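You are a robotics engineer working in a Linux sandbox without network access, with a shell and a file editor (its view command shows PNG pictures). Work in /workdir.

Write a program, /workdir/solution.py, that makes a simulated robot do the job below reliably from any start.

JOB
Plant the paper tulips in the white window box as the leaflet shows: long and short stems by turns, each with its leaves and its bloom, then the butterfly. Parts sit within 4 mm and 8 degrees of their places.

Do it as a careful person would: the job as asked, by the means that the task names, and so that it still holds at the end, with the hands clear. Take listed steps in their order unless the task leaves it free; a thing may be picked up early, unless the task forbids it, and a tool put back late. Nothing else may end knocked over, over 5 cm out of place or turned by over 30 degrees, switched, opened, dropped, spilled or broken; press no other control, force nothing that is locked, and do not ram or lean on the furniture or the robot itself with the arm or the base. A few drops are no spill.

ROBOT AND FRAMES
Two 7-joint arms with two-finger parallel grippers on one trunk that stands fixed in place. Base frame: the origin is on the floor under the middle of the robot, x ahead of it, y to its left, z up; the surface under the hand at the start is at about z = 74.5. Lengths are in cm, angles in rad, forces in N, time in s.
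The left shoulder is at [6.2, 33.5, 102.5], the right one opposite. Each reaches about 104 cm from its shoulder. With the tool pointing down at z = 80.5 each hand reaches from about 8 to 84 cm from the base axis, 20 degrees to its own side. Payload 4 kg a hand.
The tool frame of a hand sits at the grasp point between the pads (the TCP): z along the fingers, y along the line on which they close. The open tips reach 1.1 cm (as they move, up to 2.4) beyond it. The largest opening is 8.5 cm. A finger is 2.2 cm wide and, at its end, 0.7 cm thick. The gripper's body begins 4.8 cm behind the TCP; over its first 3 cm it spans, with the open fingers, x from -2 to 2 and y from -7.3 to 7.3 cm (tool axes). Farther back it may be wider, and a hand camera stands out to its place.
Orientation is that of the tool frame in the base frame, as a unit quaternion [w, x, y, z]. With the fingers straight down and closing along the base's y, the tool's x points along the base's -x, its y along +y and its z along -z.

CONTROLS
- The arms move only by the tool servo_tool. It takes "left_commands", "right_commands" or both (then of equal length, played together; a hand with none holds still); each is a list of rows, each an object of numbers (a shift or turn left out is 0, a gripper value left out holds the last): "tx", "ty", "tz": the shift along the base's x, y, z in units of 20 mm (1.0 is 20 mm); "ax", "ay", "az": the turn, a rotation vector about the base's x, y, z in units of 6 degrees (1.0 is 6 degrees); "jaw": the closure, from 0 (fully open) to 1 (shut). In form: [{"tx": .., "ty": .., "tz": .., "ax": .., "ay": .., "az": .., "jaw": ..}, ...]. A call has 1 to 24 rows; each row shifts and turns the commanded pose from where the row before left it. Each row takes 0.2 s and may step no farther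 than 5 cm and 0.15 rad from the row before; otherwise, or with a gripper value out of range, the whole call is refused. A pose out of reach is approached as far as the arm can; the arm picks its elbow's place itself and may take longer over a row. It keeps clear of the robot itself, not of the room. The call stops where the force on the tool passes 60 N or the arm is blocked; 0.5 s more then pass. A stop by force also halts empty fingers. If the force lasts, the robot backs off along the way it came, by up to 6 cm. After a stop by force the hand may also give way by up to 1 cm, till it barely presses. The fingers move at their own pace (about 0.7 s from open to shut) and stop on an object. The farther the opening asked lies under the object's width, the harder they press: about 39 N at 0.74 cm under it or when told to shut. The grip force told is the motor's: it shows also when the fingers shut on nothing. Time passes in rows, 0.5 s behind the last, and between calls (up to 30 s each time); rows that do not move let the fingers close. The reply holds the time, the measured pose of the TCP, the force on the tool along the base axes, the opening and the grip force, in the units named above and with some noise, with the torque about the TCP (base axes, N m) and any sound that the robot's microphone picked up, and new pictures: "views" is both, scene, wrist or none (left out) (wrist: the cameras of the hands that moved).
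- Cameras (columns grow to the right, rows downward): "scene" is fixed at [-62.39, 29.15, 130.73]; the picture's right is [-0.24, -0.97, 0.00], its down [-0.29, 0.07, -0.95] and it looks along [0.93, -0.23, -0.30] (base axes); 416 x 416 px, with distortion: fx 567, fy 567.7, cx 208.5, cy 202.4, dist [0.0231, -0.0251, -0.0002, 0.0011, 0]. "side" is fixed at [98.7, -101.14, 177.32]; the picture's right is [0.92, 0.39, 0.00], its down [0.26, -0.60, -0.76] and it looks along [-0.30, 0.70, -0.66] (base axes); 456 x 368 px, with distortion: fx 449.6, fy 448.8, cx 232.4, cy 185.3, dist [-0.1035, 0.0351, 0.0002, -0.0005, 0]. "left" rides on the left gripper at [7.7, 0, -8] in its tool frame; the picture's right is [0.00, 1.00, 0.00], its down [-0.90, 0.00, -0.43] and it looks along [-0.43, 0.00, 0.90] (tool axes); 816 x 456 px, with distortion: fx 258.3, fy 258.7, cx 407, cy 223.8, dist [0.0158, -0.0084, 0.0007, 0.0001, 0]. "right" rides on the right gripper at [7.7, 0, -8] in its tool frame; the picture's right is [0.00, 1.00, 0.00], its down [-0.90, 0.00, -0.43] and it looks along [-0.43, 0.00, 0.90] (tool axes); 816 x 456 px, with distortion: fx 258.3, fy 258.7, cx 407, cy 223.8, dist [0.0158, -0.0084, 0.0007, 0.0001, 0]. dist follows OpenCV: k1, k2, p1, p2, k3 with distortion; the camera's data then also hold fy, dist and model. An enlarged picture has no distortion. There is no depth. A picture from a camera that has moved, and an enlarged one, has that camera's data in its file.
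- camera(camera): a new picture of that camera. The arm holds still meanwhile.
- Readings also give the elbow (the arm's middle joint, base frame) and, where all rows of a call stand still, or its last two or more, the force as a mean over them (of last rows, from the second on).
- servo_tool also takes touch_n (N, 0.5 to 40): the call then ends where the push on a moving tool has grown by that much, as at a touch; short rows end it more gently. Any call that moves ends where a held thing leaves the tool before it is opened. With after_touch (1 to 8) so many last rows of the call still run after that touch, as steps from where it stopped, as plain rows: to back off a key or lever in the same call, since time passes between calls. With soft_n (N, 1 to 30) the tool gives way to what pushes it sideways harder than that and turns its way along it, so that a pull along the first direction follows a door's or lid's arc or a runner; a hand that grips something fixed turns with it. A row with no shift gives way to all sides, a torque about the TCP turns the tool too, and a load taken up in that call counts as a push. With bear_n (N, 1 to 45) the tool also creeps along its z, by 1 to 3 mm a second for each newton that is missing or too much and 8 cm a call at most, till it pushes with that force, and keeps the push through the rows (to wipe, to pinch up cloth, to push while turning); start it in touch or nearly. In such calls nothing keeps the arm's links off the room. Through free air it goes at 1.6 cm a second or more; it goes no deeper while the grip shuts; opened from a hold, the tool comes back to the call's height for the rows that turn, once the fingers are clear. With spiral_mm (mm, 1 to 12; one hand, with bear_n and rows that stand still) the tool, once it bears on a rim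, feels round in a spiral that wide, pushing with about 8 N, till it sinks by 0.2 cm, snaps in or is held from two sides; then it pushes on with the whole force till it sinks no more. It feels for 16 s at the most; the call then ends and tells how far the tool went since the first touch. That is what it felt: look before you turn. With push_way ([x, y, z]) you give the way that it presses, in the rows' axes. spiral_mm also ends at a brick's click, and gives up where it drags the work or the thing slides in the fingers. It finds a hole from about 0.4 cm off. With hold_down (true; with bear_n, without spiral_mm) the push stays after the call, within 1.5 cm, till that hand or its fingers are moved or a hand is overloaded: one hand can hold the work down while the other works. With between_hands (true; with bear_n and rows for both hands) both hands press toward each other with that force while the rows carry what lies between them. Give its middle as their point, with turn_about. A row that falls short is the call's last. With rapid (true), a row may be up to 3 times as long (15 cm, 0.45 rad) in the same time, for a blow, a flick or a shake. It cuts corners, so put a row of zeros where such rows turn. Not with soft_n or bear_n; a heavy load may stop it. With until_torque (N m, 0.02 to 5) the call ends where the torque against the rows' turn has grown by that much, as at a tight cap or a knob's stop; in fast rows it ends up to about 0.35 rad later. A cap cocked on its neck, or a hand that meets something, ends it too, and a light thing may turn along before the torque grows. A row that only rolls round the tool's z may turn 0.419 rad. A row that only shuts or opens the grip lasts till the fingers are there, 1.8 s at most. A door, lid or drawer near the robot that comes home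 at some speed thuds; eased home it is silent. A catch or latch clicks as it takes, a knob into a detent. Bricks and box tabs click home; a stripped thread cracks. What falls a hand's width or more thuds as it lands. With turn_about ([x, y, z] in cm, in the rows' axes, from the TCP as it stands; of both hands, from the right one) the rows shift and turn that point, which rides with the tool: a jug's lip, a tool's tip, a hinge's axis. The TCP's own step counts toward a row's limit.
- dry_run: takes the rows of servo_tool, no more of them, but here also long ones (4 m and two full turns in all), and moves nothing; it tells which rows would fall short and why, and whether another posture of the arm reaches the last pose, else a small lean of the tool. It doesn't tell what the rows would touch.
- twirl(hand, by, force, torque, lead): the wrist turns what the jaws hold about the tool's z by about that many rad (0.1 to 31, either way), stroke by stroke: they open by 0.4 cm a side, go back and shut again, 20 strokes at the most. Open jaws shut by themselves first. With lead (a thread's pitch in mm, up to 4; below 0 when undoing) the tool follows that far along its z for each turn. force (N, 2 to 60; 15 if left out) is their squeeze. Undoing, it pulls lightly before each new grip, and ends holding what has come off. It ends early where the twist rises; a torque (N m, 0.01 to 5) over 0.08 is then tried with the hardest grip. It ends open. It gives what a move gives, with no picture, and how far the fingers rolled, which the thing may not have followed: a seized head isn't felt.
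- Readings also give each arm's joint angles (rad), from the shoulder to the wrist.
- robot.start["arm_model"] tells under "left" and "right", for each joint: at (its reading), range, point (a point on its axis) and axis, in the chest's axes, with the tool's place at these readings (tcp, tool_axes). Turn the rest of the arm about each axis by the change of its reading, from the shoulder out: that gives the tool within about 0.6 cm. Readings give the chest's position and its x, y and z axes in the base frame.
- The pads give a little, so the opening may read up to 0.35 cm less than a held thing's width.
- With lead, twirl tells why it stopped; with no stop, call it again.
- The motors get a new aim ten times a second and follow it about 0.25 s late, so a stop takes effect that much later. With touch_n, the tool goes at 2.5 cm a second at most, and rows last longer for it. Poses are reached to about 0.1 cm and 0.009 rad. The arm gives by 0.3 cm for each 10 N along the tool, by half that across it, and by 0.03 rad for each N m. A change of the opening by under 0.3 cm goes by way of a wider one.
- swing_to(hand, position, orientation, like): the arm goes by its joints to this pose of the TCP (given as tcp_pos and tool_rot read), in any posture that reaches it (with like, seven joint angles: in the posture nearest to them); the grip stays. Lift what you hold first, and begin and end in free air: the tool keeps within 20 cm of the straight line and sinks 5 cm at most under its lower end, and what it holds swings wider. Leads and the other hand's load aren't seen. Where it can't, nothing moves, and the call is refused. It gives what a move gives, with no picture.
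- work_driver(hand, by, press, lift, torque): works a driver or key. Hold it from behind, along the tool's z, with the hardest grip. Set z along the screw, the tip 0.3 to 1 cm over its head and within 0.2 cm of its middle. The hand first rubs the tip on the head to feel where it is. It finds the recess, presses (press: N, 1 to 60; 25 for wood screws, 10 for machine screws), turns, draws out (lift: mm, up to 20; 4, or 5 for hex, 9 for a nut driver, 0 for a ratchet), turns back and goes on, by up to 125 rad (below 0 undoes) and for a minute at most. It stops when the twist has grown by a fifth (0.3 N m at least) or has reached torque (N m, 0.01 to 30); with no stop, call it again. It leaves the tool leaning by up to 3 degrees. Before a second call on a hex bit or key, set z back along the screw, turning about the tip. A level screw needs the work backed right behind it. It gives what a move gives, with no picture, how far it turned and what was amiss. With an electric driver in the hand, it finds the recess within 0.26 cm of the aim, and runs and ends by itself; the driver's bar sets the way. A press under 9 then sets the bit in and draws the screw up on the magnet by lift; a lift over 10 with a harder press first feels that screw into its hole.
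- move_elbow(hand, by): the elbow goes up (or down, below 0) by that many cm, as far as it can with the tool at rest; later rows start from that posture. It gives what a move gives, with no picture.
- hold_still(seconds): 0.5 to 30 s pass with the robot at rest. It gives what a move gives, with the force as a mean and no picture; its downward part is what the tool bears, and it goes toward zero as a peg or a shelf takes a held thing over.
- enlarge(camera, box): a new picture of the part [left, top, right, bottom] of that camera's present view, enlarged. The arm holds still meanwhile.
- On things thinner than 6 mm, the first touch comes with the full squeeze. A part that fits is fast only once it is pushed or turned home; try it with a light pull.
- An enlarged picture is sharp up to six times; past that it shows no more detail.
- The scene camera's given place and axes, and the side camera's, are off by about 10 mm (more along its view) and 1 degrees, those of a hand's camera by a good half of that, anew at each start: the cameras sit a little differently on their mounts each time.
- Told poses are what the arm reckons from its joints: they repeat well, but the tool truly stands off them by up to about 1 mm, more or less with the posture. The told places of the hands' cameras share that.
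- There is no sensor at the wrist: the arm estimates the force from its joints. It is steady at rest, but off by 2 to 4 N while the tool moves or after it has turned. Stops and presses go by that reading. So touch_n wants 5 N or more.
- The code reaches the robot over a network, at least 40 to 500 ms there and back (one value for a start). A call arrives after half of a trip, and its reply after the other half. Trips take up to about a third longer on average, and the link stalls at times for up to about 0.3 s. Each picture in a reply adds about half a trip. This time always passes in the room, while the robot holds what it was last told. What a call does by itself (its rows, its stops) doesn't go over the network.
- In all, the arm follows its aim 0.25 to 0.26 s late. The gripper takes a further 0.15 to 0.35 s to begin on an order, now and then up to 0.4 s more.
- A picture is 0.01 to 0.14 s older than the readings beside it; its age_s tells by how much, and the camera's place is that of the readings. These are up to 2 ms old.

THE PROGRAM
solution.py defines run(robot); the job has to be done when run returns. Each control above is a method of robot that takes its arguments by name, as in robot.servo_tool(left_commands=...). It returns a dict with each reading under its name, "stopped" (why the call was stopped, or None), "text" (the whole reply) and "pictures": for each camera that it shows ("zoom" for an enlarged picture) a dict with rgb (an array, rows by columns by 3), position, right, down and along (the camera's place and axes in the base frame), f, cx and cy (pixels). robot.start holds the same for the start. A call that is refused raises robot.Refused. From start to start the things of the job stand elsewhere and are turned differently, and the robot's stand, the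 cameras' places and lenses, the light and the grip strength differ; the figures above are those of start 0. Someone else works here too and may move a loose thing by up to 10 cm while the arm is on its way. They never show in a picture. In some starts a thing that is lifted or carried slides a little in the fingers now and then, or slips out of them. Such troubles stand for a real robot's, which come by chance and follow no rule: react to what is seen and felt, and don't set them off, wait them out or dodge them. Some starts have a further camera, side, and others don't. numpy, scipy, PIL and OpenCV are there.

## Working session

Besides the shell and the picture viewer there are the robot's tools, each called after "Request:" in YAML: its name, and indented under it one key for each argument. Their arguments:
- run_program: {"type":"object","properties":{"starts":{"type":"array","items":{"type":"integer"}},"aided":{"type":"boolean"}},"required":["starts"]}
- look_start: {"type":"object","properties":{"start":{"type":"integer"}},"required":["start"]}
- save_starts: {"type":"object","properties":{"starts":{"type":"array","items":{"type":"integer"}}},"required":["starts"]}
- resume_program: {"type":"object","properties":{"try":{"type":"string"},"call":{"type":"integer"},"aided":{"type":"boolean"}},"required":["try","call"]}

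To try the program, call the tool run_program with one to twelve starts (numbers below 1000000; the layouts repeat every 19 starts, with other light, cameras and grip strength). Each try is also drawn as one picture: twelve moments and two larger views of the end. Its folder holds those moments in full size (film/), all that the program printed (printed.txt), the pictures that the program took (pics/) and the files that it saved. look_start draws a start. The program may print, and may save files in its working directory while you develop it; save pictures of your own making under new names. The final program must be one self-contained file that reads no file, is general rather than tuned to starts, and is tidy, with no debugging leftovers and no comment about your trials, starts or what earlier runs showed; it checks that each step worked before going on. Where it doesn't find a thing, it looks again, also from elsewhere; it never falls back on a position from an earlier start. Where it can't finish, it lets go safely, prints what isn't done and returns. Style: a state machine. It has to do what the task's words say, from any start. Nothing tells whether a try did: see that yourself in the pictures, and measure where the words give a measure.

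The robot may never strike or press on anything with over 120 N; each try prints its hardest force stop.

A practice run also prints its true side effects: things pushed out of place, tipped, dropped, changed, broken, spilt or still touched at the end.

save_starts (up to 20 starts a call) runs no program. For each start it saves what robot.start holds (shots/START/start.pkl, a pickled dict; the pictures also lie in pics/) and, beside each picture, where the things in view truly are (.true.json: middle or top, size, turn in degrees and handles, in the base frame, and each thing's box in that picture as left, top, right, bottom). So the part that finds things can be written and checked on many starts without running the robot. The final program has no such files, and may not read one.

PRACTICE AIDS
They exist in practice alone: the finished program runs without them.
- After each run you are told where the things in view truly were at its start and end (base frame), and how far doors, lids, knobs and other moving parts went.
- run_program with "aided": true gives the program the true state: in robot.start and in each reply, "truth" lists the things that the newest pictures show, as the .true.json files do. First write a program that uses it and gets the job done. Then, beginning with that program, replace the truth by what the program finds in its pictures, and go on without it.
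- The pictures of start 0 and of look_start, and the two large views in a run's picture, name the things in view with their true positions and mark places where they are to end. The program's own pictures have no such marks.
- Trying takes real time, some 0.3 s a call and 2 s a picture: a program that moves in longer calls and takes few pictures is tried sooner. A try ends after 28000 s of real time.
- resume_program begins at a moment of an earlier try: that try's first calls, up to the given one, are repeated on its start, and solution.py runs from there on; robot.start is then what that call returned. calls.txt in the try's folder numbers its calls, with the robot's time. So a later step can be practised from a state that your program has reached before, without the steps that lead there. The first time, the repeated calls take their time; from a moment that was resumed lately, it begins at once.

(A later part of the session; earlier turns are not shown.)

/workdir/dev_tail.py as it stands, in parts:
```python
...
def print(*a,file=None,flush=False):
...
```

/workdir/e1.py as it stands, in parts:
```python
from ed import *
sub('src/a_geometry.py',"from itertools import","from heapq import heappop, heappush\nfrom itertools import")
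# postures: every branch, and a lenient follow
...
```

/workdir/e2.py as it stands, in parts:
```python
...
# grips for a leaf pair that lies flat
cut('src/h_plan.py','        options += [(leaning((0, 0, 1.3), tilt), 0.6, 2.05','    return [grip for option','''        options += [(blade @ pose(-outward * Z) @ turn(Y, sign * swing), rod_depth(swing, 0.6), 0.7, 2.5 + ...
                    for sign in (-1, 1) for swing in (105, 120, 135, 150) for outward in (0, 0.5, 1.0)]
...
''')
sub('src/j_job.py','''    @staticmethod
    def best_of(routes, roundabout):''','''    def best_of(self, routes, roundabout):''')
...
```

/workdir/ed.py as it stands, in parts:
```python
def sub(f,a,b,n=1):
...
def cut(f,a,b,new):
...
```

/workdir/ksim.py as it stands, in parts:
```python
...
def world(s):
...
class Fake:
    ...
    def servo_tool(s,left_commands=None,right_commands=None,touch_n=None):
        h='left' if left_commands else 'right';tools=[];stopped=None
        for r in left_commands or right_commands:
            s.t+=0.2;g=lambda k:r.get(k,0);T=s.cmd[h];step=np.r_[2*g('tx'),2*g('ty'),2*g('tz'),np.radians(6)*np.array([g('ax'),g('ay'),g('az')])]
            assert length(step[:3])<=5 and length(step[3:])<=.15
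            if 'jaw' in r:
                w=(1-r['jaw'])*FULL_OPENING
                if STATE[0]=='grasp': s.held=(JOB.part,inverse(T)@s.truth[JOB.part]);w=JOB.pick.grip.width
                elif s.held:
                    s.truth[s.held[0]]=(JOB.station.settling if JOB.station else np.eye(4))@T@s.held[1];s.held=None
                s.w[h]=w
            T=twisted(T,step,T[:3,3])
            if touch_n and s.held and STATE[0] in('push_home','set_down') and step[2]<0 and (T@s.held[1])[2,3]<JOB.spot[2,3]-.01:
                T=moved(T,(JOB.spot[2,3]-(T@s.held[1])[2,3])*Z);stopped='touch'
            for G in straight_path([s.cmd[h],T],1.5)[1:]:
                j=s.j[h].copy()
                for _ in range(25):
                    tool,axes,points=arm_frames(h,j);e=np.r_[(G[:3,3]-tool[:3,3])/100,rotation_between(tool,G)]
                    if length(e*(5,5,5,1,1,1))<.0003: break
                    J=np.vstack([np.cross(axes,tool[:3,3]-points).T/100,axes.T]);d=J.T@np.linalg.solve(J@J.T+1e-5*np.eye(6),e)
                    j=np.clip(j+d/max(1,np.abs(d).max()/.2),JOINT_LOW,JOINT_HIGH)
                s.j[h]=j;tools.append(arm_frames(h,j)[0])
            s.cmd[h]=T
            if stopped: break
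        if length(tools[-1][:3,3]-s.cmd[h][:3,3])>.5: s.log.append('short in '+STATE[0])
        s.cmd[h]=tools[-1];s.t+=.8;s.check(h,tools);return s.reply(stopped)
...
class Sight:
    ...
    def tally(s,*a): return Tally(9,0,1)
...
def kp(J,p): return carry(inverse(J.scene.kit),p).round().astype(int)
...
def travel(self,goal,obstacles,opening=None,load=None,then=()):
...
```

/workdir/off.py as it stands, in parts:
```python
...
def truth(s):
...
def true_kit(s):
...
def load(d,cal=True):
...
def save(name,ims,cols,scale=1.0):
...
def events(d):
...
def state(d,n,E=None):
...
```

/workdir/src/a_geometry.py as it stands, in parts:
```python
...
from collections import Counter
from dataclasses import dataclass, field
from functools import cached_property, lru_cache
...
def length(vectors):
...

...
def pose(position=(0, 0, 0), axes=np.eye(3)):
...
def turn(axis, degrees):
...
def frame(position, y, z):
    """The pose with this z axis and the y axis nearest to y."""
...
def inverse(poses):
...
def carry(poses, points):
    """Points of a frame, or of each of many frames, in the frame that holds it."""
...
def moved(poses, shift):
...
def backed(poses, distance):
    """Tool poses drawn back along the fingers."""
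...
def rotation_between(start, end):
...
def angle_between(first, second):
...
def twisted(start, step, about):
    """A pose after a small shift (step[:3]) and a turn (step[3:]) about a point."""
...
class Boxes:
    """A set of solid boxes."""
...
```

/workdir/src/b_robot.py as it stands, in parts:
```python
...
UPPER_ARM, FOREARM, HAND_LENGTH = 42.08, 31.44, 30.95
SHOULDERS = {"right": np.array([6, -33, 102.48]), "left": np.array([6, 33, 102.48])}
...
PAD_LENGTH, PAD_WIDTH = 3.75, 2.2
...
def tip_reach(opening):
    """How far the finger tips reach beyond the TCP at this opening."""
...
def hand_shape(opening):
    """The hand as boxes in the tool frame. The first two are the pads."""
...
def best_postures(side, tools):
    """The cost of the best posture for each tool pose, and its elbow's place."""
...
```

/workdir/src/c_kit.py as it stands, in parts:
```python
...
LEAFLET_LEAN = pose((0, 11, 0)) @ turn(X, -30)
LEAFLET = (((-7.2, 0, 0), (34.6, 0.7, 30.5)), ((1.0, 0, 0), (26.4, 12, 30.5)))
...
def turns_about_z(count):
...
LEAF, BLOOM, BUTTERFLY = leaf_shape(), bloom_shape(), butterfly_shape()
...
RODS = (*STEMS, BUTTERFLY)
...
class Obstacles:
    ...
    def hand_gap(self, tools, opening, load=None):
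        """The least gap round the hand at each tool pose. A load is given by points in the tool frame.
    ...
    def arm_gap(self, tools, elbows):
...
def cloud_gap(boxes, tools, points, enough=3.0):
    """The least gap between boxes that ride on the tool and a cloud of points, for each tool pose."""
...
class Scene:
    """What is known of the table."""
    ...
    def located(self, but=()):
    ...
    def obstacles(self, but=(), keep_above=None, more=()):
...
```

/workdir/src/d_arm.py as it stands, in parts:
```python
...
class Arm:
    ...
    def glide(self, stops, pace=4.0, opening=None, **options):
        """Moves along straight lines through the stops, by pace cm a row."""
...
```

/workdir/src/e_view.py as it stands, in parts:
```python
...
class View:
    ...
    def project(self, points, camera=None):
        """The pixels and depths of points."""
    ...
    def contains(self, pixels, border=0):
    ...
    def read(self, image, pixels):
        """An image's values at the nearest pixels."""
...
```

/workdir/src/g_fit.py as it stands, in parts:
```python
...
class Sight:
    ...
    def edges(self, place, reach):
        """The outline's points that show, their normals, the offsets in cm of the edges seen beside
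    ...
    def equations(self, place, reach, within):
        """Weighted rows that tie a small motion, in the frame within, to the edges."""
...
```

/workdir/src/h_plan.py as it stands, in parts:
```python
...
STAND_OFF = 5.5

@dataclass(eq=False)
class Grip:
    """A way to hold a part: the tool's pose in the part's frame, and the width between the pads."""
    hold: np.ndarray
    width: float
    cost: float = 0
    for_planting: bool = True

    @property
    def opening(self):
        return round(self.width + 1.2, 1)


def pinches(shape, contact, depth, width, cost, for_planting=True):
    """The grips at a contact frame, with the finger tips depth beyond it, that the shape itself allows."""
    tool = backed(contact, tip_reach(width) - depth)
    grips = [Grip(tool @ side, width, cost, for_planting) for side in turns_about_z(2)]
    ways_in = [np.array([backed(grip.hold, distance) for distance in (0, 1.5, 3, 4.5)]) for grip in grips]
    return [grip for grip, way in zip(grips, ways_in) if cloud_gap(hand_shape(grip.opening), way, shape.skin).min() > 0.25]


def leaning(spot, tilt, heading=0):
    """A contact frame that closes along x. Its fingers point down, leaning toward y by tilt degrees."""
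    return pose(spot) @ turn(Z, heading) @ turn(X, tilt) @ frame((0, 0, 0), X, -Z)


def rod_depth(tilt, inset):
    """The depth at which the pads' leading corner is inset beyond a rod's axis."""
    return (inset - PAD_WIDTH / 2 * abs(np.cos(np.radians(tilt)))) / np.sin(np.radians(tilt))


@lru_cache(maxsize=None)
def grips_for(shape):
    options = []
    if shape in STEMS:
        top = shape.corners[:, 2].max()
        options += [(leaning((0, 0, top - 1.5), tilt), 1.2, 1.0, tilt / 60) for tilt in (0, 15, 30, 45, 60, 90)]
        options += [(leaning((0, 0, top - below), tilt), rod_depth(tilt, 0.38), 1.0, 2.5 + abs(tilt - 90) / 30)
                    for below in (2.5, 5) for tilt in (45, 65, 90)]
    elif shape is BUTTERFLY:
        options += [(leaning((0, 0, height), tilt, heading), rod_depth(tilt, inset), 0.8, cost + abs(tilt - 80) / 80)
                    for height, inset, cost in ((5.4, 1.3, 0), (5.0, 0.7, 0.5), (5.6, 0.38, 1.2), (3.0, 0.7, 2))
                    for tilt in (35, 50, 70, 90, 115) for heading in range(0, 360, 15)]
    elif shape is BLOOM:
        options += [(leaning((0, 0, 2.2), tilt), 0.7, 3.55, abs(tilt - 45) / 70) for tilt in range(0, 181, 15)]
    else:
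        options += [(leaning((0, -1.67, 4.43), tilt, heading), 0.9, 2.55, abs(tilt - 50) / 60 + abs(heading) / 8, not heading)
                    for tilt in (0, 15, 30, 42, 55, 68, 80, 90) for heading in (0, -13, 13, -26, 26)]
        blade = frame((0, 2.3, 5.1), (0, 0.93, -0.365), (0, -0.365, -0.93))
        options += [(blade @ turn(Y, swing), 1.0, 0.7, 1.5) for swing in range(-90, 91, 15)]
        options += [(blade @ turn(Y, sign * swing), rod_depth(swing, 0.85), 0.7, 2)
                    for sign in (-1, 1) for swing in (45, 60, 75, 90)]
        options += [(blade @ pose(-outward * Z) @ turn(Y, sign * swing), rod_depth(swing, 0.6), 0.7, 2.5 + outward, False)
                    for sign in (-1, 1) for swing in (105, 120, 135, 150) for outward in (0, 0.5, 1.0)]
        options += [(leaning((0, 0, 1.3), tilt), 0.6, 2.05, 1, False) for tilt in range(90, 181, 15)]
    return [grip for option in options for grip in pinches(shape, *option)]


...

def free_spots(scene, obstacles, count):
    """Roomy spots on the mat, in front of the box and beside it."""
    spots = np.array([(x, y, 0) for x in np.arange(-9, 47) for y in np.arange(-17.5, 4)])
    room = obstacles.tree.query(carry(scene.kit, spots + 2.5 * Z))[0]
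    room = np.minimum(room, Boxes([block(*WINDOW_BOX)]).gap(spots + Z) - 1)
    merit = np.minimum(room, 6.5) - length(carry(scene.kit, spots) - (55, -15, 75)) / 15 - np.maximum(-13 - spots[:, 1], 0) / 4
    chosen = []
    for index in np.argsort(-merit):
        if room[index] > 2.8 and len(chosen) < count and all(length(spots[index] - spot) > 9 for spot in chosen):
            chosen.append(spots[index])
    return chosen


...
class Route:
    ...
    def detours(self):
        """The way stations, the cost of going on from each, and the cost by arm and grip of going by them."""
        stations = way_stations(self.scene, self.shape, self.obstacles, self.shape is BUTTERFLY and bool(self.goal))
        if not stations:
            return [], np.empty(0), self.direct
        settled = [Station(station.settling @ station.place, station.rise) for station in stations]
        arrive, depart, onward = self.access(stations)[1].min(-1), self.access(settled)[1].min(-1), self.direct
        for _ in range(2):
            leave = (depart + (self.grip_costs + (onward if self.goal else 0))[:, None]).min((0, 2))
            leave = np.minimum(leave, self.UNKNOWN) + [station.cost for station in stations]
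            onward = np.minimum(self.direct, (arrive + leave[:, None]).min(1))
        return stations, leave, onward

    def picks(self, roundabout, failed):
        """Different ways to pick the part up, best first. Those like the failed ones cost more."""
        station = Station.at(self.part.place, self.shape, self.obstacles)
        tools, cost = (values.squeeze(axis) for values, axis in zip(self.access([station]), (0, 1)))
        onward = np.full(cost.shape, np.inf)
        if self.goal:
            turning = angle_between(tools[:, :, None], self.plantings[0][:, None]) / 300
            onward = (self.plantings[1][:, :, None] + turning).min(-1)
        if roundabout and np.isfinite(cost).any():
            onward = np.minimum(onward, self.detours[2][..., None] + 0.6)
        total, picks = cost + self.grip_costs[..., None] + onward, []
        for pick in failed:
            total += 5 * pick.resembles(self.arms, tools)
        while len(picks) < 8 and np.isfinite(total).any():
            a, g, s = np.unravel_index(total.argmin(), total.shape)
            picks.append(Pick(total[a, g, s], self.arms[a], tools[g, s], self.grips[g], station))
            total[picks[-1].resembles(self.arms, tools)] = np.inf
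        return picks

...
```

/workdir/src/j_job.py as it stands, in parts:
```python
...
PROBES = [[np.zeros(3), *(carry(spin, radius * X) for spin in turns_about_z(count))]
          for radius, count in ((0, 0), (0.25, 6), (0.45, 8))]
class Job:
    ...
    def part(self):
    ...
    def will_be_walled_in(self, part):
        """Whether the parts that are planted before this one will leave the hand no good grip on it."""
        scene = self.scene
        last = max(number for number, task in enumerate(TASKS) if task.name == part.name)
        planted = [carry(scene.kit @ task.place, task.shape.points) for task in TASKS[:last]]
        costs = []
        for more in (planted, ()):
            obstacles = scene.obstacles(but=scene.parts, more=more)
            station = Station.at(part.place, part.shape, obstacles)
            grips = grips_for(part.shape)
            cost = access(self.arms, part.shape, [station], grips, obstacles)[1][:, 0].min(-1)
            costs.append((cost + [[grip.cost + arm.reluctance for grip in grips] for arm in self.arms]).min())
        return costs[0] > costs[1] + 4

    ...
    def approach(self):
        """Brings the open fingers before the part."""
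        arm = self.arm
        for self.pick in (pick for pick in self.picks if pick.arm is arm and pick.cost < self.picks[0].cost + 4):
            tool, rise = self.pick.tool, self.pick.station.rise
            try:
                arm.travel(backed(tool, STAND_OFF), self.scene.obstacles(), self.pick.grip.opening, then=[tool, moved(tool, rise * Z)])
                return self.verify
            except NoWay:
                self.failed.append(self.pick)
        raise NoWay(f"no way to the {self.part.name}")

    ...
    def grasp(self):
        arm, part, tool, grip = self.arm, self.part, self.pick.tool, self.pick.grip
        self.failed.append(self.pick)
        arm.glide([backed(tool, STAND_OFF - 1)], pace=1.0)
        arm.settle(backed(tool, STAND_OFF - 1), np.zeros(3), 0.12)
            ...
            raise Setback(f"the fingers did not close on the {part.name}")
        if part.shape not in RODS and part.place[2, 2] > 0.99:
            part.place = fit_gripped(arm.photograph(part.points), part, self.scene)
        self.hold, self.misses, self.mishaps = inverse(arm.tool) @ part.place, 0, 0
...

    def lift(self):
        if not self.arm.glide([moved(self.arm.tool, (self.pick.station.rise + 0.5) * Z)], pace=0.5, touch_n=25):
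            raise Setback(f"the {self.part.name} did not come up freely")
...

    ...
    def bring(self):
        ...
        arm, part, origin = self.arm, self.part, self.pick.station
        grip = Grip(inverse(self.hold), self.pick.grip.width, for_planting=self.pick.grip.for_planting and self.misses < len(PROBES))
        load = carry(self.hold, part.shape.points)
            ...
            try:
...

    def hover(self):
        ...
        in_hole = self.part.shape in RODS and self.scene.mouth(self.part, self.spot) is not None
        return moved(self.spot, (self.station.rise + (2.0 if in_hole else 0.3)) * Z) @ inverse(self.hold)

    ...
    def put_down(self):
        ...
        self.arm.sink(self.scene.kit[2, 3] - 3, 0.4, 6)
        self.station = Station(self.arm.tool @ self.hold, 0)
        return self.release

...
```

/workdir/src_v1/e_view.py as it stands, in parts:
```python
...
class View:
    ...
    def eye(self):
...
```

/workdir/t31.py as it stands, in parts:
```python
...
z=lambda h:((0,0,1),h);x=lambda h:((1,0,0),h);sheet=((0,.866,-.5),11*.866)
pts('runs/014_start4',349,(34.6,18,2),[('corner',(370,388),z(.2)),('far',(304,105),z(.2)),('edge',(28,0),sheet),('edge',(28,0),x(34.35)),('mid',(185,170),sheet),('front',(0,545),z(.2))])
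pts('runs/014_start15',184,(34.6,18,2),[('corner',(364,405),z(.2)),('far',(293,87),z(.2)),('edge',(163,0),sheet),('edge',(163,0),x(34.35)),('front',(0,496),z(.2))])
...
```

```bash
cd /workdir; cat > t32.py <<'E'
exec(open('ksim.py').read().split("if __name__")[0])
n=12;S=Scene();S.kit=true_kit(n)
p=[q for q in world(n) if q.shape is LEAF and carry(inverse(S.kit),q.place[:3,3])[1]>18][0]
S.parts=[p];ob=S.obstacles(but=[p]);rng=np.random.default_rng(0);print([ (kp(types.SimpleNamespace(scene=S),q.middle)) for q in world(n) if q.shape is LEAF])
blade = frame((0, 2.3, 5.1), (0, 0.93, -0.365), (0, -0.365, -0.93))
res={}
for i in range(40000):
    fam=rng.choice(['edge','blade','free'])
    if fam=='edge':
        u,tilt,head,dep,mar,off=rng.choice([0,.2,.4,.55]),rng.uniform(30,95),rng.uniform(-35,35),rng.uniform(.5,1.2),rng.choice([.5,.8,1.2]),rng.uniform(-1,1)
        w=2.55*(1-u);C=leaning(np.array((0,-1.67,4.43))*(1-u)+u*np.array((0,-3.41,7)),tilt,head);off*=max(mar/2-.15,0);par=(u,tilt,head,dep,mar,off);C=C@pose(off*Y)
    elif fam=='blade':
        sw,roll,o,dep,mar=rng.uniform(-150,150),rng.uniform(-25,25),rng.uniform(-.5,1.2),rng.uniform(.3,1.3),rng.choice([.8,1.2,2])
        w=.7;C=blade@pose(-o*Z)@turn(Y,sw)@turn(X,roll);par=(sw,roll,o,dep,mar)
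    else:
        continue
    T0=backed(C,tip_reach(w)-dep)
    for sym in LEAF.symmetries:
      for side in turns_about_z(2):
        T=p.place@sym@T0@side
        if T[2,2]>.2 or min(length(backed(T,HAND_LENGTH)[:3,3]-SHOULDERS[h]) for h in SHOULDERS)>73.3: continue
        way=np.array([T,backed(T,1.5),backed(T,3),backed(T,5.5)]);op=round(w+mar,1)
        gap=ob.hand_gap(way,op).min()
        if gap<-.3: continue
        own=cloud_gap(hand_shape(op),way,carry(p.place,LEAF.skin)).min()
        if own<.1: continue
        st=[best_postures(h,way[:1])[0][0] for h in SHOULDERS];z=S.kit[:3,:3].T@T[:3,2]
        if np.isfinite(st).any(): res.setdefault(fam,[]).append((gap,own,*st,np.degrees(np.arccos(-z[2])),np.degrees(np.arctan2(z[1],z[0])),*par))
for f,r in res.items():
    r=np.array(sorted(r,reverse=True));print(f,len(r));print(r[:14])
    if f=='edge':
        for u in (0,.2,.4): print(r[r[:,6]==u][:4])
E
OMP_NUM_THREADS=1 timeout 500 python t32.py
```

```text
[array([ 41, -20,   3]), array([ 48, -11,   3]), array([45, -5,  3]), array([37, 19,  3]), array([44, 12,  3])]
edge 61
[[ 0.13  0.11  0.59   inf 81.6  91.71  0.55 81.6   6.71  0.52  1.2   0.23]
 [ 0.08  0.12  0.48   inf 74.83 90.82  0.55 74.83  5.82  0.63  1.2   0.19]
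 [-0.    0.12  0.48   inf 65.85 87.96  0.55 65.85  2.96  0.81  1.2   0.17]
 [-0.    0.12  0.44   inf 65.85 87.96  0.55 65.85  2.96  0.81  1.2   0.17]
 [-0.03  0.17  0.55   inf 68.32 89.72  0.55 68.32  4.72  0.8   1.2   0.11]
 [-0.07  0.34  0.73   inf 61.87 84.43  0.   61.87 -0.57  0.55  1.2   0.31]
 [-0.1   0.27  0.39   inf 62.15 83.39  0.2  62.15 -1.61  0.82  1.2   0.07]
 [-0.11  0.22  0.33   inf 65.46 82.7   0.2  65.46 -2.3   0.87  1.2   0.11]
 [-0.12  0.36  0.77   inf 66.61 86.89  0.   66.61  1.89  0.79  0.8   0.09]
 [-0.13  0.24  0.4    inf 66.85 87.76  0.55 66.85  2.76  0.7   1.2   0.05]
 [-0.13  0.24  0.39   inf 66.85 87.76  0.55 66.85  2.76  0.7   1.2   0.05]
 [-0.15  0.33  0.58   inf 70.22 87.33  0.2  70.22  2.33  1.03  1.2   0.02]
 [-0.15  0.23  0.4    inf 66.83 83.59  0.   66.83 -1.41  0.7   0.5   0.01]
 [-0.16  0.23  0.67   inf 61.66 84.49  0.2  61.66 -0.51  1.1   1.2  -0.1 ]]
[[-0.07  0.34  0.73   inf 61.87 84.43  0.   61.87 -0.57  0.55  1.2   0.31]
 [-0.12  0.36  0.77   inf 66.61 86.89  0.   66.61  1.89  0.79  0.8   0.09]
 [-0.15  0.23  0.4    inf 66.83 83.59  0.   66.83 -1.41  0.7   0.5   0.01]
 [-0.19  0.17  0.81   inf 58.99 82.14  0.   58.99 -2.86  0.65  0.5   0.07]]
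[[-0.1   0.27  0.39   inf 62.15 83.39  0.2  62.15 -1.61  0.82  1.2   0.07]
 [-0.11  0.22  0.33   inf 65.46 82.7   0.2  65.46 -2.3   0.87  1.2   0.11]
 [-0.15  0.33  0.58   inf 70.22 87.33  0.2  70.22  2.33  1.03  1.2   0.02]
 [-0.16  0.23  0.67   inf 61.66 84.49  0.2  61.66 -0.51  1.1   1.2  -0.1 ]]
[[-0.25  0.15  0.15   inf 61.34 75.25  0.4  61.34 -9.75  1.16  1.2  -0.17]
 [-0.26  0.22  0.35   inf 71.82 87.9   0.4  71.82  2.9   0.53  1.2   0.12]
 [-0.28  0.22  0.25   inf 79.4  88.71  0.4  79.4   3.71  0.51  1.2   0.11]
 [-0.3   0.22  0.39   inf 71.82 87.9   0.4  71.82  2.9   0.53  1.2   0.12]]
blade 4
[[-0.22  0.36  0.74   inf 54.17 50.83 29.96 24.24  0.7   0.5   1.2 ]
 [-0.22  0.36  0.72   inf 54.17 50.83 29.96 24.24  0.7   0.5   1.2 ]
 [-0.26  0.14  0.62  0.39 56.93 47.52 34.19 24.81  0.95  0.59  0.8 ]
 [-0.26  0.14  0.54  0.81 56.93 47.52 34.19 24.81  0.95  0.59  0.8 ]]
```

```bash
cd /workdir; sed -i "s/rng.uniform(-150,150),rng.uniform(-25,25),rng.uniform(-.5,1.2),rng.uniform(.3,1.3),rng.choice(\[.8,1.2,2\])/rng.choice([-45,-30,-15,0,15,30,45]),rng.choice([-45,-40,-35,-30,30,35,40,45]),rng.choice([0,.4]),rng.choice([.8,1.]),rng.choice([2,2.4,2.8])/; s/fam=rng.choice(\['edge','blade','free'\])/fam='blade'/; s/range(40000)/range(2500)/; s/np.array(sorted(r,reverse=True))/np.array(sorted(set(r),reverse=True))/; s/r\[:14\]/r[::3][:24]/" t32.py; OMP_NUM_THREADS=1 timeout 500 python t32.py
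```

```text
[array([ 41, -20,   3]), array([ 48, -11,   3]), array([45, -5,  3]), array([37, 19,  3]), array([44, 12,  3])]
blade 135
[[ 1.17  0.42  0.62   inf 61.43 85.    0.   40.    0.4   0.8   2.4 ]
 [ 1.17  0.27  0.31   inf 61.43 85.    0.   40.    0.4   0.8   2.  ]
 [ 1.01  0.13  0.31   inf 66.43 85.    0.   45.    0.4   0.8   2.  ]
 [ 1.    0.29  0.21   inf 66.43 85.    0.   45.    0.4   0.8   2.4 ]
 [ 0.99  0.45  0.31   inf 66.43 85.    0.   45.    0.4   0.8   2.8 ]
 [ 0.98  0.29  0.39   inf 61.43 85.    0.   40.    0.4   1.    2.4 ]
 [ 0.88  0.59  0.71   inf 61.43 85.    0.   40.    0.    0.8   2.8 ]
 [ 0.87  0.43  0.39   inf 61.43 85.    0.   40.    0.    0.8   2.4 ]
 [ 0.81  0.14  0.34   inf 66.43 85.    0.   45.    0.4   1.    2.4 ]
 [ 0.8   0.33  0.22   inf 66.43 85.    0.   45.    0.4   1.    2.8 ]
 [ 0.7   0.29  0.33   inf 66.43 85.    0.   45.    0.    0.8   2.4 ]
 [ 0.7   0.47  0.48   inf 61.43 85.    0.   40.    0.    1.    2.8 ]
 [ 0.69  0.28  0.82   inf 61.43 85.    0.   40.    0.    1.    2.4 ]
 [ 0.68  0.14  0.48   inf 61.43 85.    0.   40.    0.    1.    2.  ]
 [ 0.61  0.42  0.32   inf 63.   72.14 15.   40.    0.4   0.8   2.4 ]
 [ 0.59  0.59  0.14   inf 63.   72.14 15.   40.    0.4   0.8   2.8 ]
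 [ 0.52  0.14  0.37   inf 66.43 85.    0.   45.    0.    1.    2.4 ]
 [ 0.52  0.28  0.39   inf 67.82 73.6  15.   45.    0.4   0.8   2.4 ]
 [ 0.52  0.48  0.13   inf 63.   72.14 15.   40.    0.4   1.    2.8 ]
 [ 0.51  0.56  0.34   inf 58.2  70.55 15.   35.    0.4   0.8   2.4 ]
 [ 0.51  0.39  0.07   inf 58.2  70.55 15.   35.    0.4   0.8   2.  ]
 [ 0.48  0.11  0.33   inf 63.   72.14 15.   40.    0.4   1.    2.  ]
 [ 0.4   0.59  0.14   inf 63.   72.14 15.   40.    0.    0.8   2.8 ]
 [ 0.37  0.32  0.41   inf 67.82 73.6  15.   45.    0.4   1.    2.8 ]]
```

```bash
cd /workdir; python - <<'E'
from ed import *
cut('src/h_plan.py','@dataclass(eq=False)\nclass Grip:','def leaning(','''@dataclass(eq=False)
class Grip:
    """A way to hold a part: the tool's pose in the part's frame, the width between the pads, the opening
    to come with, and the motion, in the tool frame, by which the part lines up as the pads close."""
    hold: np.ndarray
    width: float
    opening: float
    cost: float = 0
    for_planting: bool = True
    lining_up: np.ndarray = field(default_factory=pose)


def pinches(shape, contact, depth, width, cost, for_planting=True, lined_up=None, play=1.2):
    """The grips at a contact frame, with the finger tips depth beyond it, that the shape itself allows.
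    If the pads come askew, lined_up is where the contact frame lies once they have closed."""
    grips = []
    for side in turns_about_z(2):
        offset = pose((depth - tip_reach(width)) * Z) @ side
        lining_up = inverse((contact if lined_up is None else lined_up) @ offset) @ contact @ offset
        grip = Grip(contact @ offset, width, round(width + play, 1), cost, for_planting, lining_up)
        way_in = np.array([backed(grip.hold, distance) for distance in (0, 1.5, 3, 4.5)])
        if cloud_gap(hand_shape(grip.opening), way_in, shape.skin).min() > 0.25:
            grips.append(grip)
    return grips


''')
cut('src/h_plan.py','''    else:
        options += [(leaning((0, -1.67''','@dataclass(eq=False)\nclass Station','''    else:
        options += leaf_pinches()
    return [grip for option in options for grip in pinches(shape, *option)]


def leaf_pinches():
    """A leaf pair is held by the two edges of a blade, by a blade's faces, or by its sleeve."""
    waist, blade = (0, -1.67, 4.43), frame((0, 2.3, 5.1), (0, 0.93, -0.365), (0, -0.365, -0.93))
    for tilt, heading in product((0, 15, 30, 42, 55, 68, 80, 90), (0, -13, 13, -26, 26)):
        yield leaning(waist, tilt, heading), 0.9, 2.55, abs(tilt - 50) / 60 + abs(heading) / 8, True, leaning(waist, tilt)
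    for swing in range(-90, 91, 15):
        yield blade @ turn(Y, swing), 1.0, 0.7, 1.5
    for swing, roll in product((-30, -15, 0, 15, 30), (22, 40)):
        near_tip = blade @ pose(-0.3 * Z)
        yield near_tip @ turn(Y, swing) @ turn(X, roll), 0.9, 0.7, 2 + roll / 15, False, near_tip @ turn(Y, swing), 1.5 + roll / 40
    for sign in (-1, 1):
        for swing in (45, 60, 75, 90):
            yield blade @ turn(Y, sign * swing), rod_depth(swing, 0.85), 0.7, 2
        for swing, outward in product((105, 120, 133, 143, 150), (-0.4, 0.2, 0.7, 1.1)):
            corner = blade @ pose((0.65 * sign, 0, -outward)) @ turn(Y, sign * swing)
            yield corner @ pose(sign * PAD_WIDTH / 2 * X), 0, 0.7, swing / 35 + outward, False
    for tilt in range(90, 181, 15):
        yield leaning((0, 0, 1.3), tilt), 0.6, 2.05, 1, False


''')
cut('src/h_plan.py','@dataclass(eq=False)\nclass Station','def free_spots','''@dataclass(eq=False)
class Station:
    """A place for a part, the shift that takes the part from there clear of all else, the cost of using it,
    and the motion by which the part settles when it is let go there."""
    place: np.ndarray
    lift: np.ndarray
    cost: float = 0
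    settling: np.ndarray = field(default_factory=pose)

    @classmethod
    def at(cls, place, shape, obstacles, aside=np.zeros(3), **details):
        lifts = aside + np.arange(1.5, 19, 0.5)[:, None] * Z
        gaps = obstacles.gap(carry(place, shape.points) + lifts[:, None]).min(1)
        return cls(place, lifts[(gaps >= min(1.1, gaps.max() - 0.1)).argmax()], **details)

    @classmethod
    def of(cls, part, scene, obstacles):
        """The station that a part is at. From under the leaflet it has to be drawn out sideways."""
        (left, _, _), (right, _, _) = LEAFLET[0]
        x, behind, _ = carry(inverse(scene.kit @ LEAFLET_LEAN), part.points).T
        under = x[(behind > 0.3) & (x > left - 0.7) & (x < right + 0.7)]
        aside = min(left - 0.9 - under.max(), right + 0.9 - under.min(), key=abs) if len(under) else 0
        return cls.at(part.place, part.shape, obstacles, aside * scene.kit[:3, 0])

    def way_out(self, tool):
        """The tool poses that take the part away from here."""
        sideways = [0.7 * Z, self.lift * (1, 1, 0) + 0.7 * Z] if self.lift[:2].any() else []
        return [moved(tool, shift) for shift in (*sideways, self.lift + 0.5 * Z)]


def tool_costs(arms, tools, lifts, opening, obstacles):
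    """What it costs each arm to come to each tool pose along the fingers, and to lift from it."""
    gap, cost = np.full(len(tools), 2.0), np.zeros((len(arms), len(tools)))
    stops = [tools, backed(tools, STAND_OFF), moved(tools, lifts), backed(tools, STAND_OFF / 2)]
    stops += [moved(tools, lifts * (1, 1, share)) for share in (0.25, 0.5, 0.75)]
    for number, stop in enumerate(stops):
        for some in np.array_split(np.flatnonzero(np.isfinite(cost).any(0)), len(tools) // 3000 + 1):
            gap[some] = np.minimum(gap[some], obstacles.hand_gap(stop[some], opening))
            cost[:, gap < 0.25] = np.inf
            some = some[gap[some] >= 0.25]
            for row, arm in zip(cost, arms if number < 3 and len(some) else ()):
                strain, elbows = best_postures(arm.side, stop[some])
                row[some] += np.where(obstacles.arm_gap(stop[some], elbows) > 1.5, strain / 4, np.inf)
    return cost + np.maximum(1.4 - gap, 0) ** 2 * 1.5


def access(arms, shape, stations, grips, obstacles):
    """Tool poses by station, grip and symmetry, and each arm's cost for them."""
    holds = shape.symmetries @ np.array([grip.hold for grip in grips])[:, None]
    tools = np.array([station.place for station in stations])[:, None, None] @ holds
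    lifts = np.broadcast_to(np.array([station.lift for station in stations])[:, None, None], (*tools.shape[:3], 3))
    openings = np.array([[grip.opening] for grip in grips])
    cost = np.full((len(arms), *tools.shape[:3]), np.inf)
    for opening in np.unique(openings):
        some = (openings == opening) & (tools[..., 2, 2] < 0.2)
        keys = np.round(np.c_[tools[some].reshape(-1, 16), lifts[some]] + 1e-4, 2)
        _, first, again = np.unique(keys, axis=0, return_index=True, return_inverse=True)
        cost[:, some] = tool_costs(arms, tools[some][first], lifts[some][first], opening, obstacles)[:, again.ravel()]
    return tools, cost


''')
sub('src/h_plan.py',"station.settling @ station.place, station.rise)","station.settling @ station.place, station.lift)")
sub('src/h_plan.py',"station = Station.at(self.part.place, self.shape, self.obstacles)","station = Station.of(self.part, self.scene, self.obstacles)")
sub('src/j_job.py',"station = Station.at(part.place, part.shape, obstacles)","station = Station.of(part, scene, obstacles)")
sub('src/j_job.py','''            tool, rise = self.pick.tool, self.pick.station.rise
            try:
                arm.travel(backed(tool, STAND_OFF), self.scene.obstacles(), self.pick.grip.opening, then=[tool, moved(tool, rise * Z)])''','''            tool, way_out = self.pick.tool, self.pick.station.way_out(self.pick.tool)
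            try:
                arm.travel(backed(tool, STAND_OFF), self.scene.obstacles(), self.pick.grip.opening, then=[tool, *way_out])''')
sub('src/j_job.py',"self.arm.glide([moved(self.arm.tool, (self.pick.station.rise + 0.5) * Z)], pace=0.5, touch_n=25)","self.arm.glide(self.pick.station.way_out(self.arm.tool), pace=0.5, touch_n=25)")
sub('src/j_job.py',"grip = Grip(inverse(self.hold), self.pick.grip.width, for_planting=self.pick.grip.for_planting and self.misses < len(PROBES))",
"grip = replace(self.pick.grip, hold=inverse(self.hold), for_planting=self.pick.grip.for_planting and self.misses < len(PROBES))")
sub('src/j_job.py',"moved(self.spot, (self.station.rise + (2.0 if in_hole else 0.3)) * Z)","moved(self.spot, self.station.lift + (2.0 if in_hole else 0.3) * Z)")
sub('src/j_job.py',"Station(self.arm.tool @ self.hold, 0)","Station(self.arm.tool @ self.hold, np.zeros(3))")
sub('src/j_job.py',"""        if part.shape not in RODS and part.place[2, 2] > 0.99:
""","""        part.place = arm.tool @ grip.lining_up @ inverse(arm.tool) @ part.place
        if part.shape not in RODS and part.place[2, 2] > 0.99:
""")
sub('src/a_geometry.py',"import dataclass, field","import dataclass, field, replace")
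sub('ksim.py',"s.held=(JOB.part,inverse(T)@s.truth[JOB.part])","s.held=(JOB.part,JOB.pick.grip.lining_up@inverse(T)@s.truth[JOB.part])")
sub('t25.py',"st.rise","st.lift")
E
OMP_NUM_THREADS=1 python t25.py | grep -A4 "^L"
cat > t27.py <<'E'
exec(open('off.py').read())
d='runs/014_start4';E=events(d)
ims=[]
for n in (591,):
    n=max(k for k in E if k<=n)
    S,v,p,tr=state(d,n,E);im=v.rgb.copy();print(v.arm.camera_error[:3,3],np.degrees(rotation_between(np.eye(4),v.arm.camera_error)))
    for q in S.located():
        si=Sight(v,q,q.place,S);pts,nn,o,b,sh=si.edges(q.place,.6);t=si.tally(q.place,.2)
        if t.refutes: print(q.name,t)
        for a,oo,bb in zip(v.project(pts)[0],o,b): cv2.circle(im,tuple(np.round(a).astype(int).tolist()),1,(255,255,255) if abs(oo)<.2+1.5*bb else (255,0,0),-1)
    ims.append(im)
save('a.png',ims,1,1.3)
E
OMP_NUM_THREADS=1 python t27.py
```

```text
L 8 at [ 51.78 -19.02   0.12] axis [ 0.95  0.05 -0.29] base [ 83.81 -62.26  75.52] rise [0.  0.  1.5] 204 lowest -2.415101868144106
   gap 2.17 span [ 73.7 116.3] w 0.7 c 3.4 tilt 27 az 35
   gap 2.56 span [ 73.7 116.3] w 0.7 c 3.4 tilt 27 az 35
   gap 1.94 span [ 74.3 116.8] w 0.7 c 4.0 tilt 27 az 35
   gap 2.60 span [ 74.3 116.8] w 0.7 c 4.0 tilt 27 az 35
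--
L 9 at [51.86 -8.79  0.06] axis [ 0.96 -0.03 -0.28] base [ 91.11 -48.04  75.46] rise [0.  0.  1.5] 204 lowest -2.405982945629617
   gap 1.87 span [ 76.2 109. ] w 0.7 c 3.4 tilt 28 az 29
   gap 2.64 span [ 76.2 109. ] w 0.7 c 3.4 tilt 28 az 29
   gap 1.71 span [ 76.8 109.5] w 0.7 c 4.0 tilt 28 az 29
   gap 2.70 span [ 76.8 109.5] w 0.7 c 4.0 tilt 28 az 29
--
L 10 at [51.78 -2.77  0.18] axis [ 0.95  0.05 -0.31] base [ 41.43 -53.28  75.58] rise [ 0.  0. 10.] 204 lowest -2.4237592759524063
   gap 0.67 span [32.1 84.4] w 0.7 c 3.4 tilt 26 az 36
   gap 0.67 span [32.1 84.4] w 0.7 c 3.4 tilt 26 az 36
   gap 0.14 span [37.7 91.7] w 0.7 c 3.0 tilt 14 az 49
   gap 0.14 span [37.7 91.7] w 0.7 c 3.0 tilt 14 az 49
--
L 13 at [ 51.61 -10.81   0.18] axis [ 0.95  0.02 -0.31] base [ 89.51 -49.29  75.58] rise [0.  0.  1.5] 204 lowest -2.4237592759524063
   gap 2.20 span [ 75.7 110.1] w 0.7 c 3.4 tilt 26 az 34
   gap 2.56 span [ 75.7 110.1] w 0.7 c 3.4 tilt 26 az 34
   gap 2.03 span [ 76.3 110.6] w 0.7 c 4.0 tilt 26 az 34
   gap 2.59 span [ 76.3 110.6] w 0.7 c 4.0 tilt 26 az 34
--
L 12 at [37.3  18.77  0.  ] axis [0. 0. 1.] base [100.3   3.   75.4] rise [0.  0.  1.5] 204 lowest 0.0
   gap 1.00 span [72.7 86.7] w 0.7 c 4.7 tilt 61 az 85
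   gap 1.00 span [72.7 86.7] w 0.7 c 4.7 tilt 61 az 85
   gap 0.52 span [70.3 80.6] w 0.7 c 4.7 tilt 63 az 72
   gap 1.13 span [76.1 93. ] w 0.7 c 4.7 tilt 63 az 97
[0.65 0.41 0.83] [ 0.74 -0.2   0.13]
```

View /workdir/tmp/a.png

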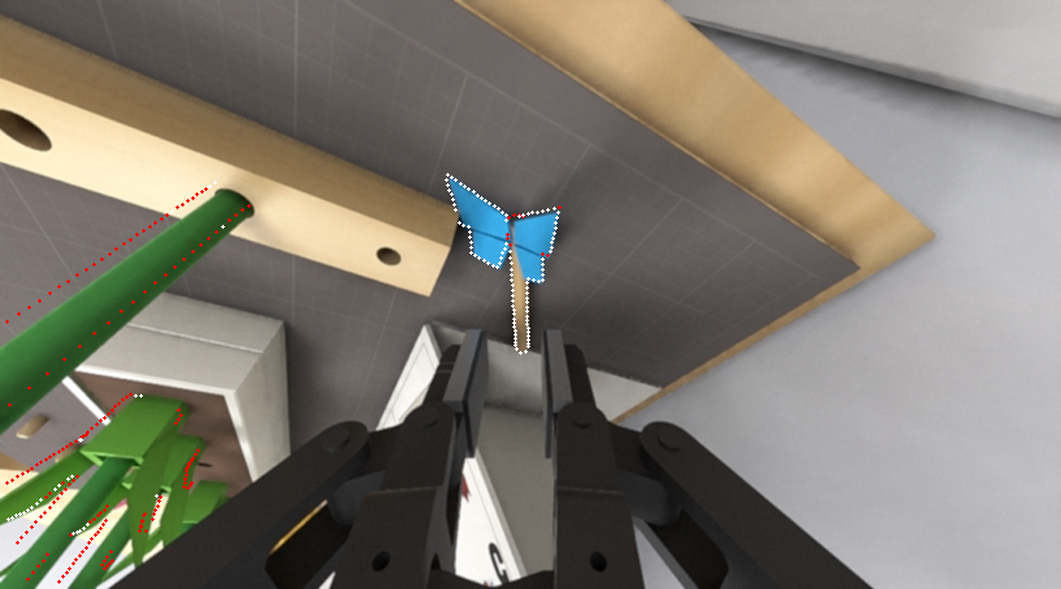

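```bash
cd /workdir; cat > t33.py <<'E'
exec(open('off.py').read())
def camfit(S,v):
    """best small camera motion for this view, by the parts' edges"""
    e0=v.arm.camera_error.copy();tot=np.eye(4)
    for reach in (1.0,.7,.5,.3,.2):
        rows=np.vstack([np.diag([1,1,1,20,20,20,0])[:6]]+[Sight(v,q,q.place,S).equations(q.place,reach,v.camera) for q in S.located() if v.contains(v.project(q.middle)[0]) and v.project(q.middle)[1]>5])
        st=np.linalg.lstsq(rows[:,:6],rows[:,6],rcond=None)[0];M=inverse(twisted(np.eye(4),st,np.zeros(3)));v.arm.camera_error=v.arm.camera_error@M;tot=tot@M
    v.arm.camera_error=e0
    return tot[:3,3],np.degrees(rotation_between(np.eye(4),tot)),len(rows)
if __name__=='__main__':
  for d,lo,hi in (('runs/014_start4',540,601),('runs/014_start0',440,500)):
    E=events(d);M=[e for e in pickle.load(open(d+'/ev.pkl','rb')) if e[0]=='move']
    for n in sorted(E):
        if lo<=n<=hi and E[n][2]['focal']<270:
            S,v,p,tr=state(d,n,E);m=[e for e in M if e[1]<n][-1];w,x,y,z=m[7]
            T=pose(m[3],Rotation.from_quat([x,y,z,w]).as_matrix())
            print(n,E[n][3],v.arm.camera_error[:3,3],*camfit(S,v),'since move %.2f cm %.2f deg'%(length((T-v.tool)[:3,3]),angle_between(T,v.tool)))
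E
OMP_NUM_THREADS=1 python t33.py
```

```text
542 right [ 0.34  0.19 -0.37] [-0.    0.13  0.02] [ 0.11 -0.06 -0.06] 550 since move 0.09 cm 0.24 deg
544 right [ 0.34  0.19 -0.37] [ 0.03 -0.09 -0.07] [-0.22  0.05 -0.11] 775 since move 0.06 cm 0.18 deg
546 right [ 0.34  0.19 -0.37] [ 0.07 -0.24 -0.07] [-0.41 -0.23  0.01] 704 since move 0.09 cm 0.15 deg
549 right [ 0.34  0.19 -0.37] [ 0.01  0.   -0.11] [-0.1   0.01 -0.11] 786 since move 0.12 cm 0.10 deg
551 right [ 0.34  0.19 -0.37] [-0.    0.07  0.15] [ 0.12  0.15 -0.31] 481 since move 0.05 cm 0.19 deg
553 right [ 0.34  0.19 -0.37] [-0.2  -0.13 -0.13] [-0.21  0.35 -0.19] 786 since move 0.07 cm 0.10 deg
558 right [ 0.34  0.19 -0.37] [0.06 0.1  0.62] [-0.08 -0.27 -0.25] 198 since move 0.26 cm 0.38 deg
569 right [ 0.34  0.19 -0.37] [0.04 0.04 0.12] [-0.23  0.03 -0.27] 843 since move 0.07 cm 0.12 deg
571 right [ 0.34  0.19 -0.37] [ 0.07  0.06 -0.04] [-0.12  0.01 -0.18] 761 since move 0.11 cm 0.19 deg
573 right [ 0.34  0.19 -0.37] [-0.28  0.11  0.06] [-0.03  0.29  0.43] 168 since move 0.04 cm 0.18 deg
580 left [0. 0. 0.] [0.65 0.26 0.5 ] [ 0.8  -0.01  0.01] 777 since move 0.08 cm 0.11 deg
582 left [0. 0. 0.] [0.7  0.32 0.58] [ 0.48 -0.02 -0.01] 825 since move 0.08 cm 0.21 deg
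584 left [0. 0. 0.] [0.59 0.26 0.56] [ 0.41 -0.31 -0.  ] 999 since move 0.04 cm 0.11 deg
586 left [0. 0. 0.] [0.43 0.42 0.65] [ 0.57 -0.14  0.07] 733 since move 0.09 cm 0.19 deg
588 left [0. 0. 0.] [0.43 0.07 0.34] [-0.04  0.27  0.42] 420 since move 0.07 cm 0.09 deg
591 left [0.65 0.41 0.83] [ 0.02 -0.09 -0.24] [-0.29 -0.24  0.32] 348 since move 0.10 cm 0.10 deg
596 left [0.65 0.41 0.83] [-0.17 -0.06 -0.16] [-0.11 -0.02 -0.11] 904 since move 0.08 cm 0.07 deg
598 left [0.65 0.41 0.83] [-0.19 -0.03 -0.22] [-0.14  0.09 -0.02] 882 since move 0.12 cm 0.08 deg
600 left [0.65 0.41 0.83] [-0.02 -0.02 -0.39] [-0.67 -0.14 -0.35] 778 since move 0.09 cm 0.15 deg
442 left [-0.08  0.02 -0.5 ] [ 0.07  0.15 -0.16] [0.2  0.01 0.01] 658 since move 0.12 cm 0.18 deg
444 left [-0.08  0.02 -0.5 ] [-0.    0.07 -0.18] [ 0.01 -0.03  0.05] 645 since move 0.09 cm 0.13 deg
446 left [-0.08  0.02 -0.5 ] [ 0.05  0.04 -0.14] [-0.03  0.04 -0.07] 698 since move 0.13 cm 0.12 deg
448 left [-0.08  0.02 -0.5 ] [ 0.   -0.04  0.03] [-0.1   0.09  0.  ] 512 since move 0.10 cm 0.20 deg
454 left [-0.08  0.02 -0.5 ] [-0.01  0.01 -0.02] [-0.09  0.11 -0.07] 411 since move 0.07 cm 0.16 deg
470 left [-0.08  0.02 -0.5 ] [ 0.64 -0.89  0.03] [-2.4  -1.52  0.34] 117 since move 0.09 cm 0.05 deg
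475 right [0.42 0.04 0.52] [-0.02  0.41  0.13] [ 1.07  0.33 -0.54] 98 since move 0.04 cm 0.13 deg
481 right [0.42 0.04 0.52] [ 0.02 -0.07  0.18] [-0.51 -0.23 -0.87] 103 since move 0.06 cm 0.16 deg
496 right [0.42 0.04 0.52] [-0.06 -0.11 -0.06] [-0.26  0.33 -0.31] 665 since move 0.05 cm 0.13 deg
```

```bash
cd /workdir; cat > t34.py <<'E'
exec(open('off.py').read())
blade=frame((0, 2.3, 5.1), (0, 0.93, -0.365), (0, -0.365, -0.93))
for play in (1.2,.9):
 for inset in (.65,.4,.2):
  print('play',play,'inset',inset)
  for swing in (133,140,145,150,155):
    r=[]
    for outward in (0.2,.7,1.1,1.5):
        C=blade @ pose((inset, 0, -outward)) @ turn(Y, swing)@pose(1.1*X);T=backed(C,tip_reach(.7));H=hand_shape(round(.7+play,1))
        g=[cloud_gap(Boxes([b]),np.array([backed(T,d) for d in (0,1.5,3,4.5)]),LEAF.skin).min() for b in H.blocks];r.append('%5.2f(%d)'%(min(g),np.argmin(g)))
    print('  ',swing,*r)
E
python t34.py
```

```text
play 1.2 inset 0.65
   133  0.55(0)  0.53(0)  0.53(0)  0.53(0)
   140  0.28(9)  0.27(9)  0.44(9)  0.53(0)
   145 -0.02(9) -0.02(9)  0.13(9)  0.31(9)
   150 -0.25(9) -0.21(9) -0.22(9) -0.05(9)
   155 -0.49(9) -0.46(9) -0.50(9) -0.41(9)
play 1.2 inset 0.4
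   133  0.57(0)  0.54(0)  0.53(0)  0.53(0)
   140  0.52(9)  0.52(9)  0.53(0)  0.53(0)
   145  0.22(9)  0.20(9)  0.30(9)  0.51(9)
   150 -0.04(9) -0.09(9) -0.03(9)  0.15(9)
   155 -0.28(9) -0.32(9) -0.35(9) -0.24(9)
play 1.2 inset 0.2
   133  0.58(0)  0.54(0)  0.54(0)  0.53(0)
   140  0.59(0)  0.55(0)  0.54(0)  0.53(0)
   145  0.42(9)  0.40(9)  0.45(9)  0.53(0)
   150  0.09(9)  0.08(9)  0.14(9)  0.30(9)
   155 -0.12(9) -0.19(9) -0.21(9) -0.06(9)
play 0.9 inset 0.65
   133  0.40(0)  0.38(0)  0.38(0)  0.38(0)
   140  0.29(9)  0.26(9)  0.38(0)  0.38(0)
   145 -0.01(9) -0.02(9)  0.06(9)  0.29(9)
   150 -0.25(9) -0.21(9) -0.25(9) -0.05(9)
   155 -0.46(9) -0.48(9) -0.43(9) -0.39(9)
play 0.9 inset 0.4
   133  0.42(0)  0.39(0)  0.38(0)  0.38(0)
   140  0.42(0)  0.39(0)  0.38(0)  0.38(0)
   145  0.22(9)  0.21(9)  0.26(9)  0.38(0)
   150 -0.04(9) -0.04(9) -0.03(9)  0.10(9)
   155 -0.28(9) -0.32(9) -0.35(9) -0.24(9)
play 0.9 inset 0.2
   133  0.43(0)  0.39(0)  0.39(0)  0.38(0)
   140  0.44(0)  0.40(0)  0.39(0)  0.38(0)
   145  0.42(9)  0.40(9)  0.39(0)  0.38(0)
   150  0.10(9)  0.08(9)  0.07(9)  0.27(9)
   155 -0.15(9) -0.19(9) -0.21(9) -0.06(9)
```

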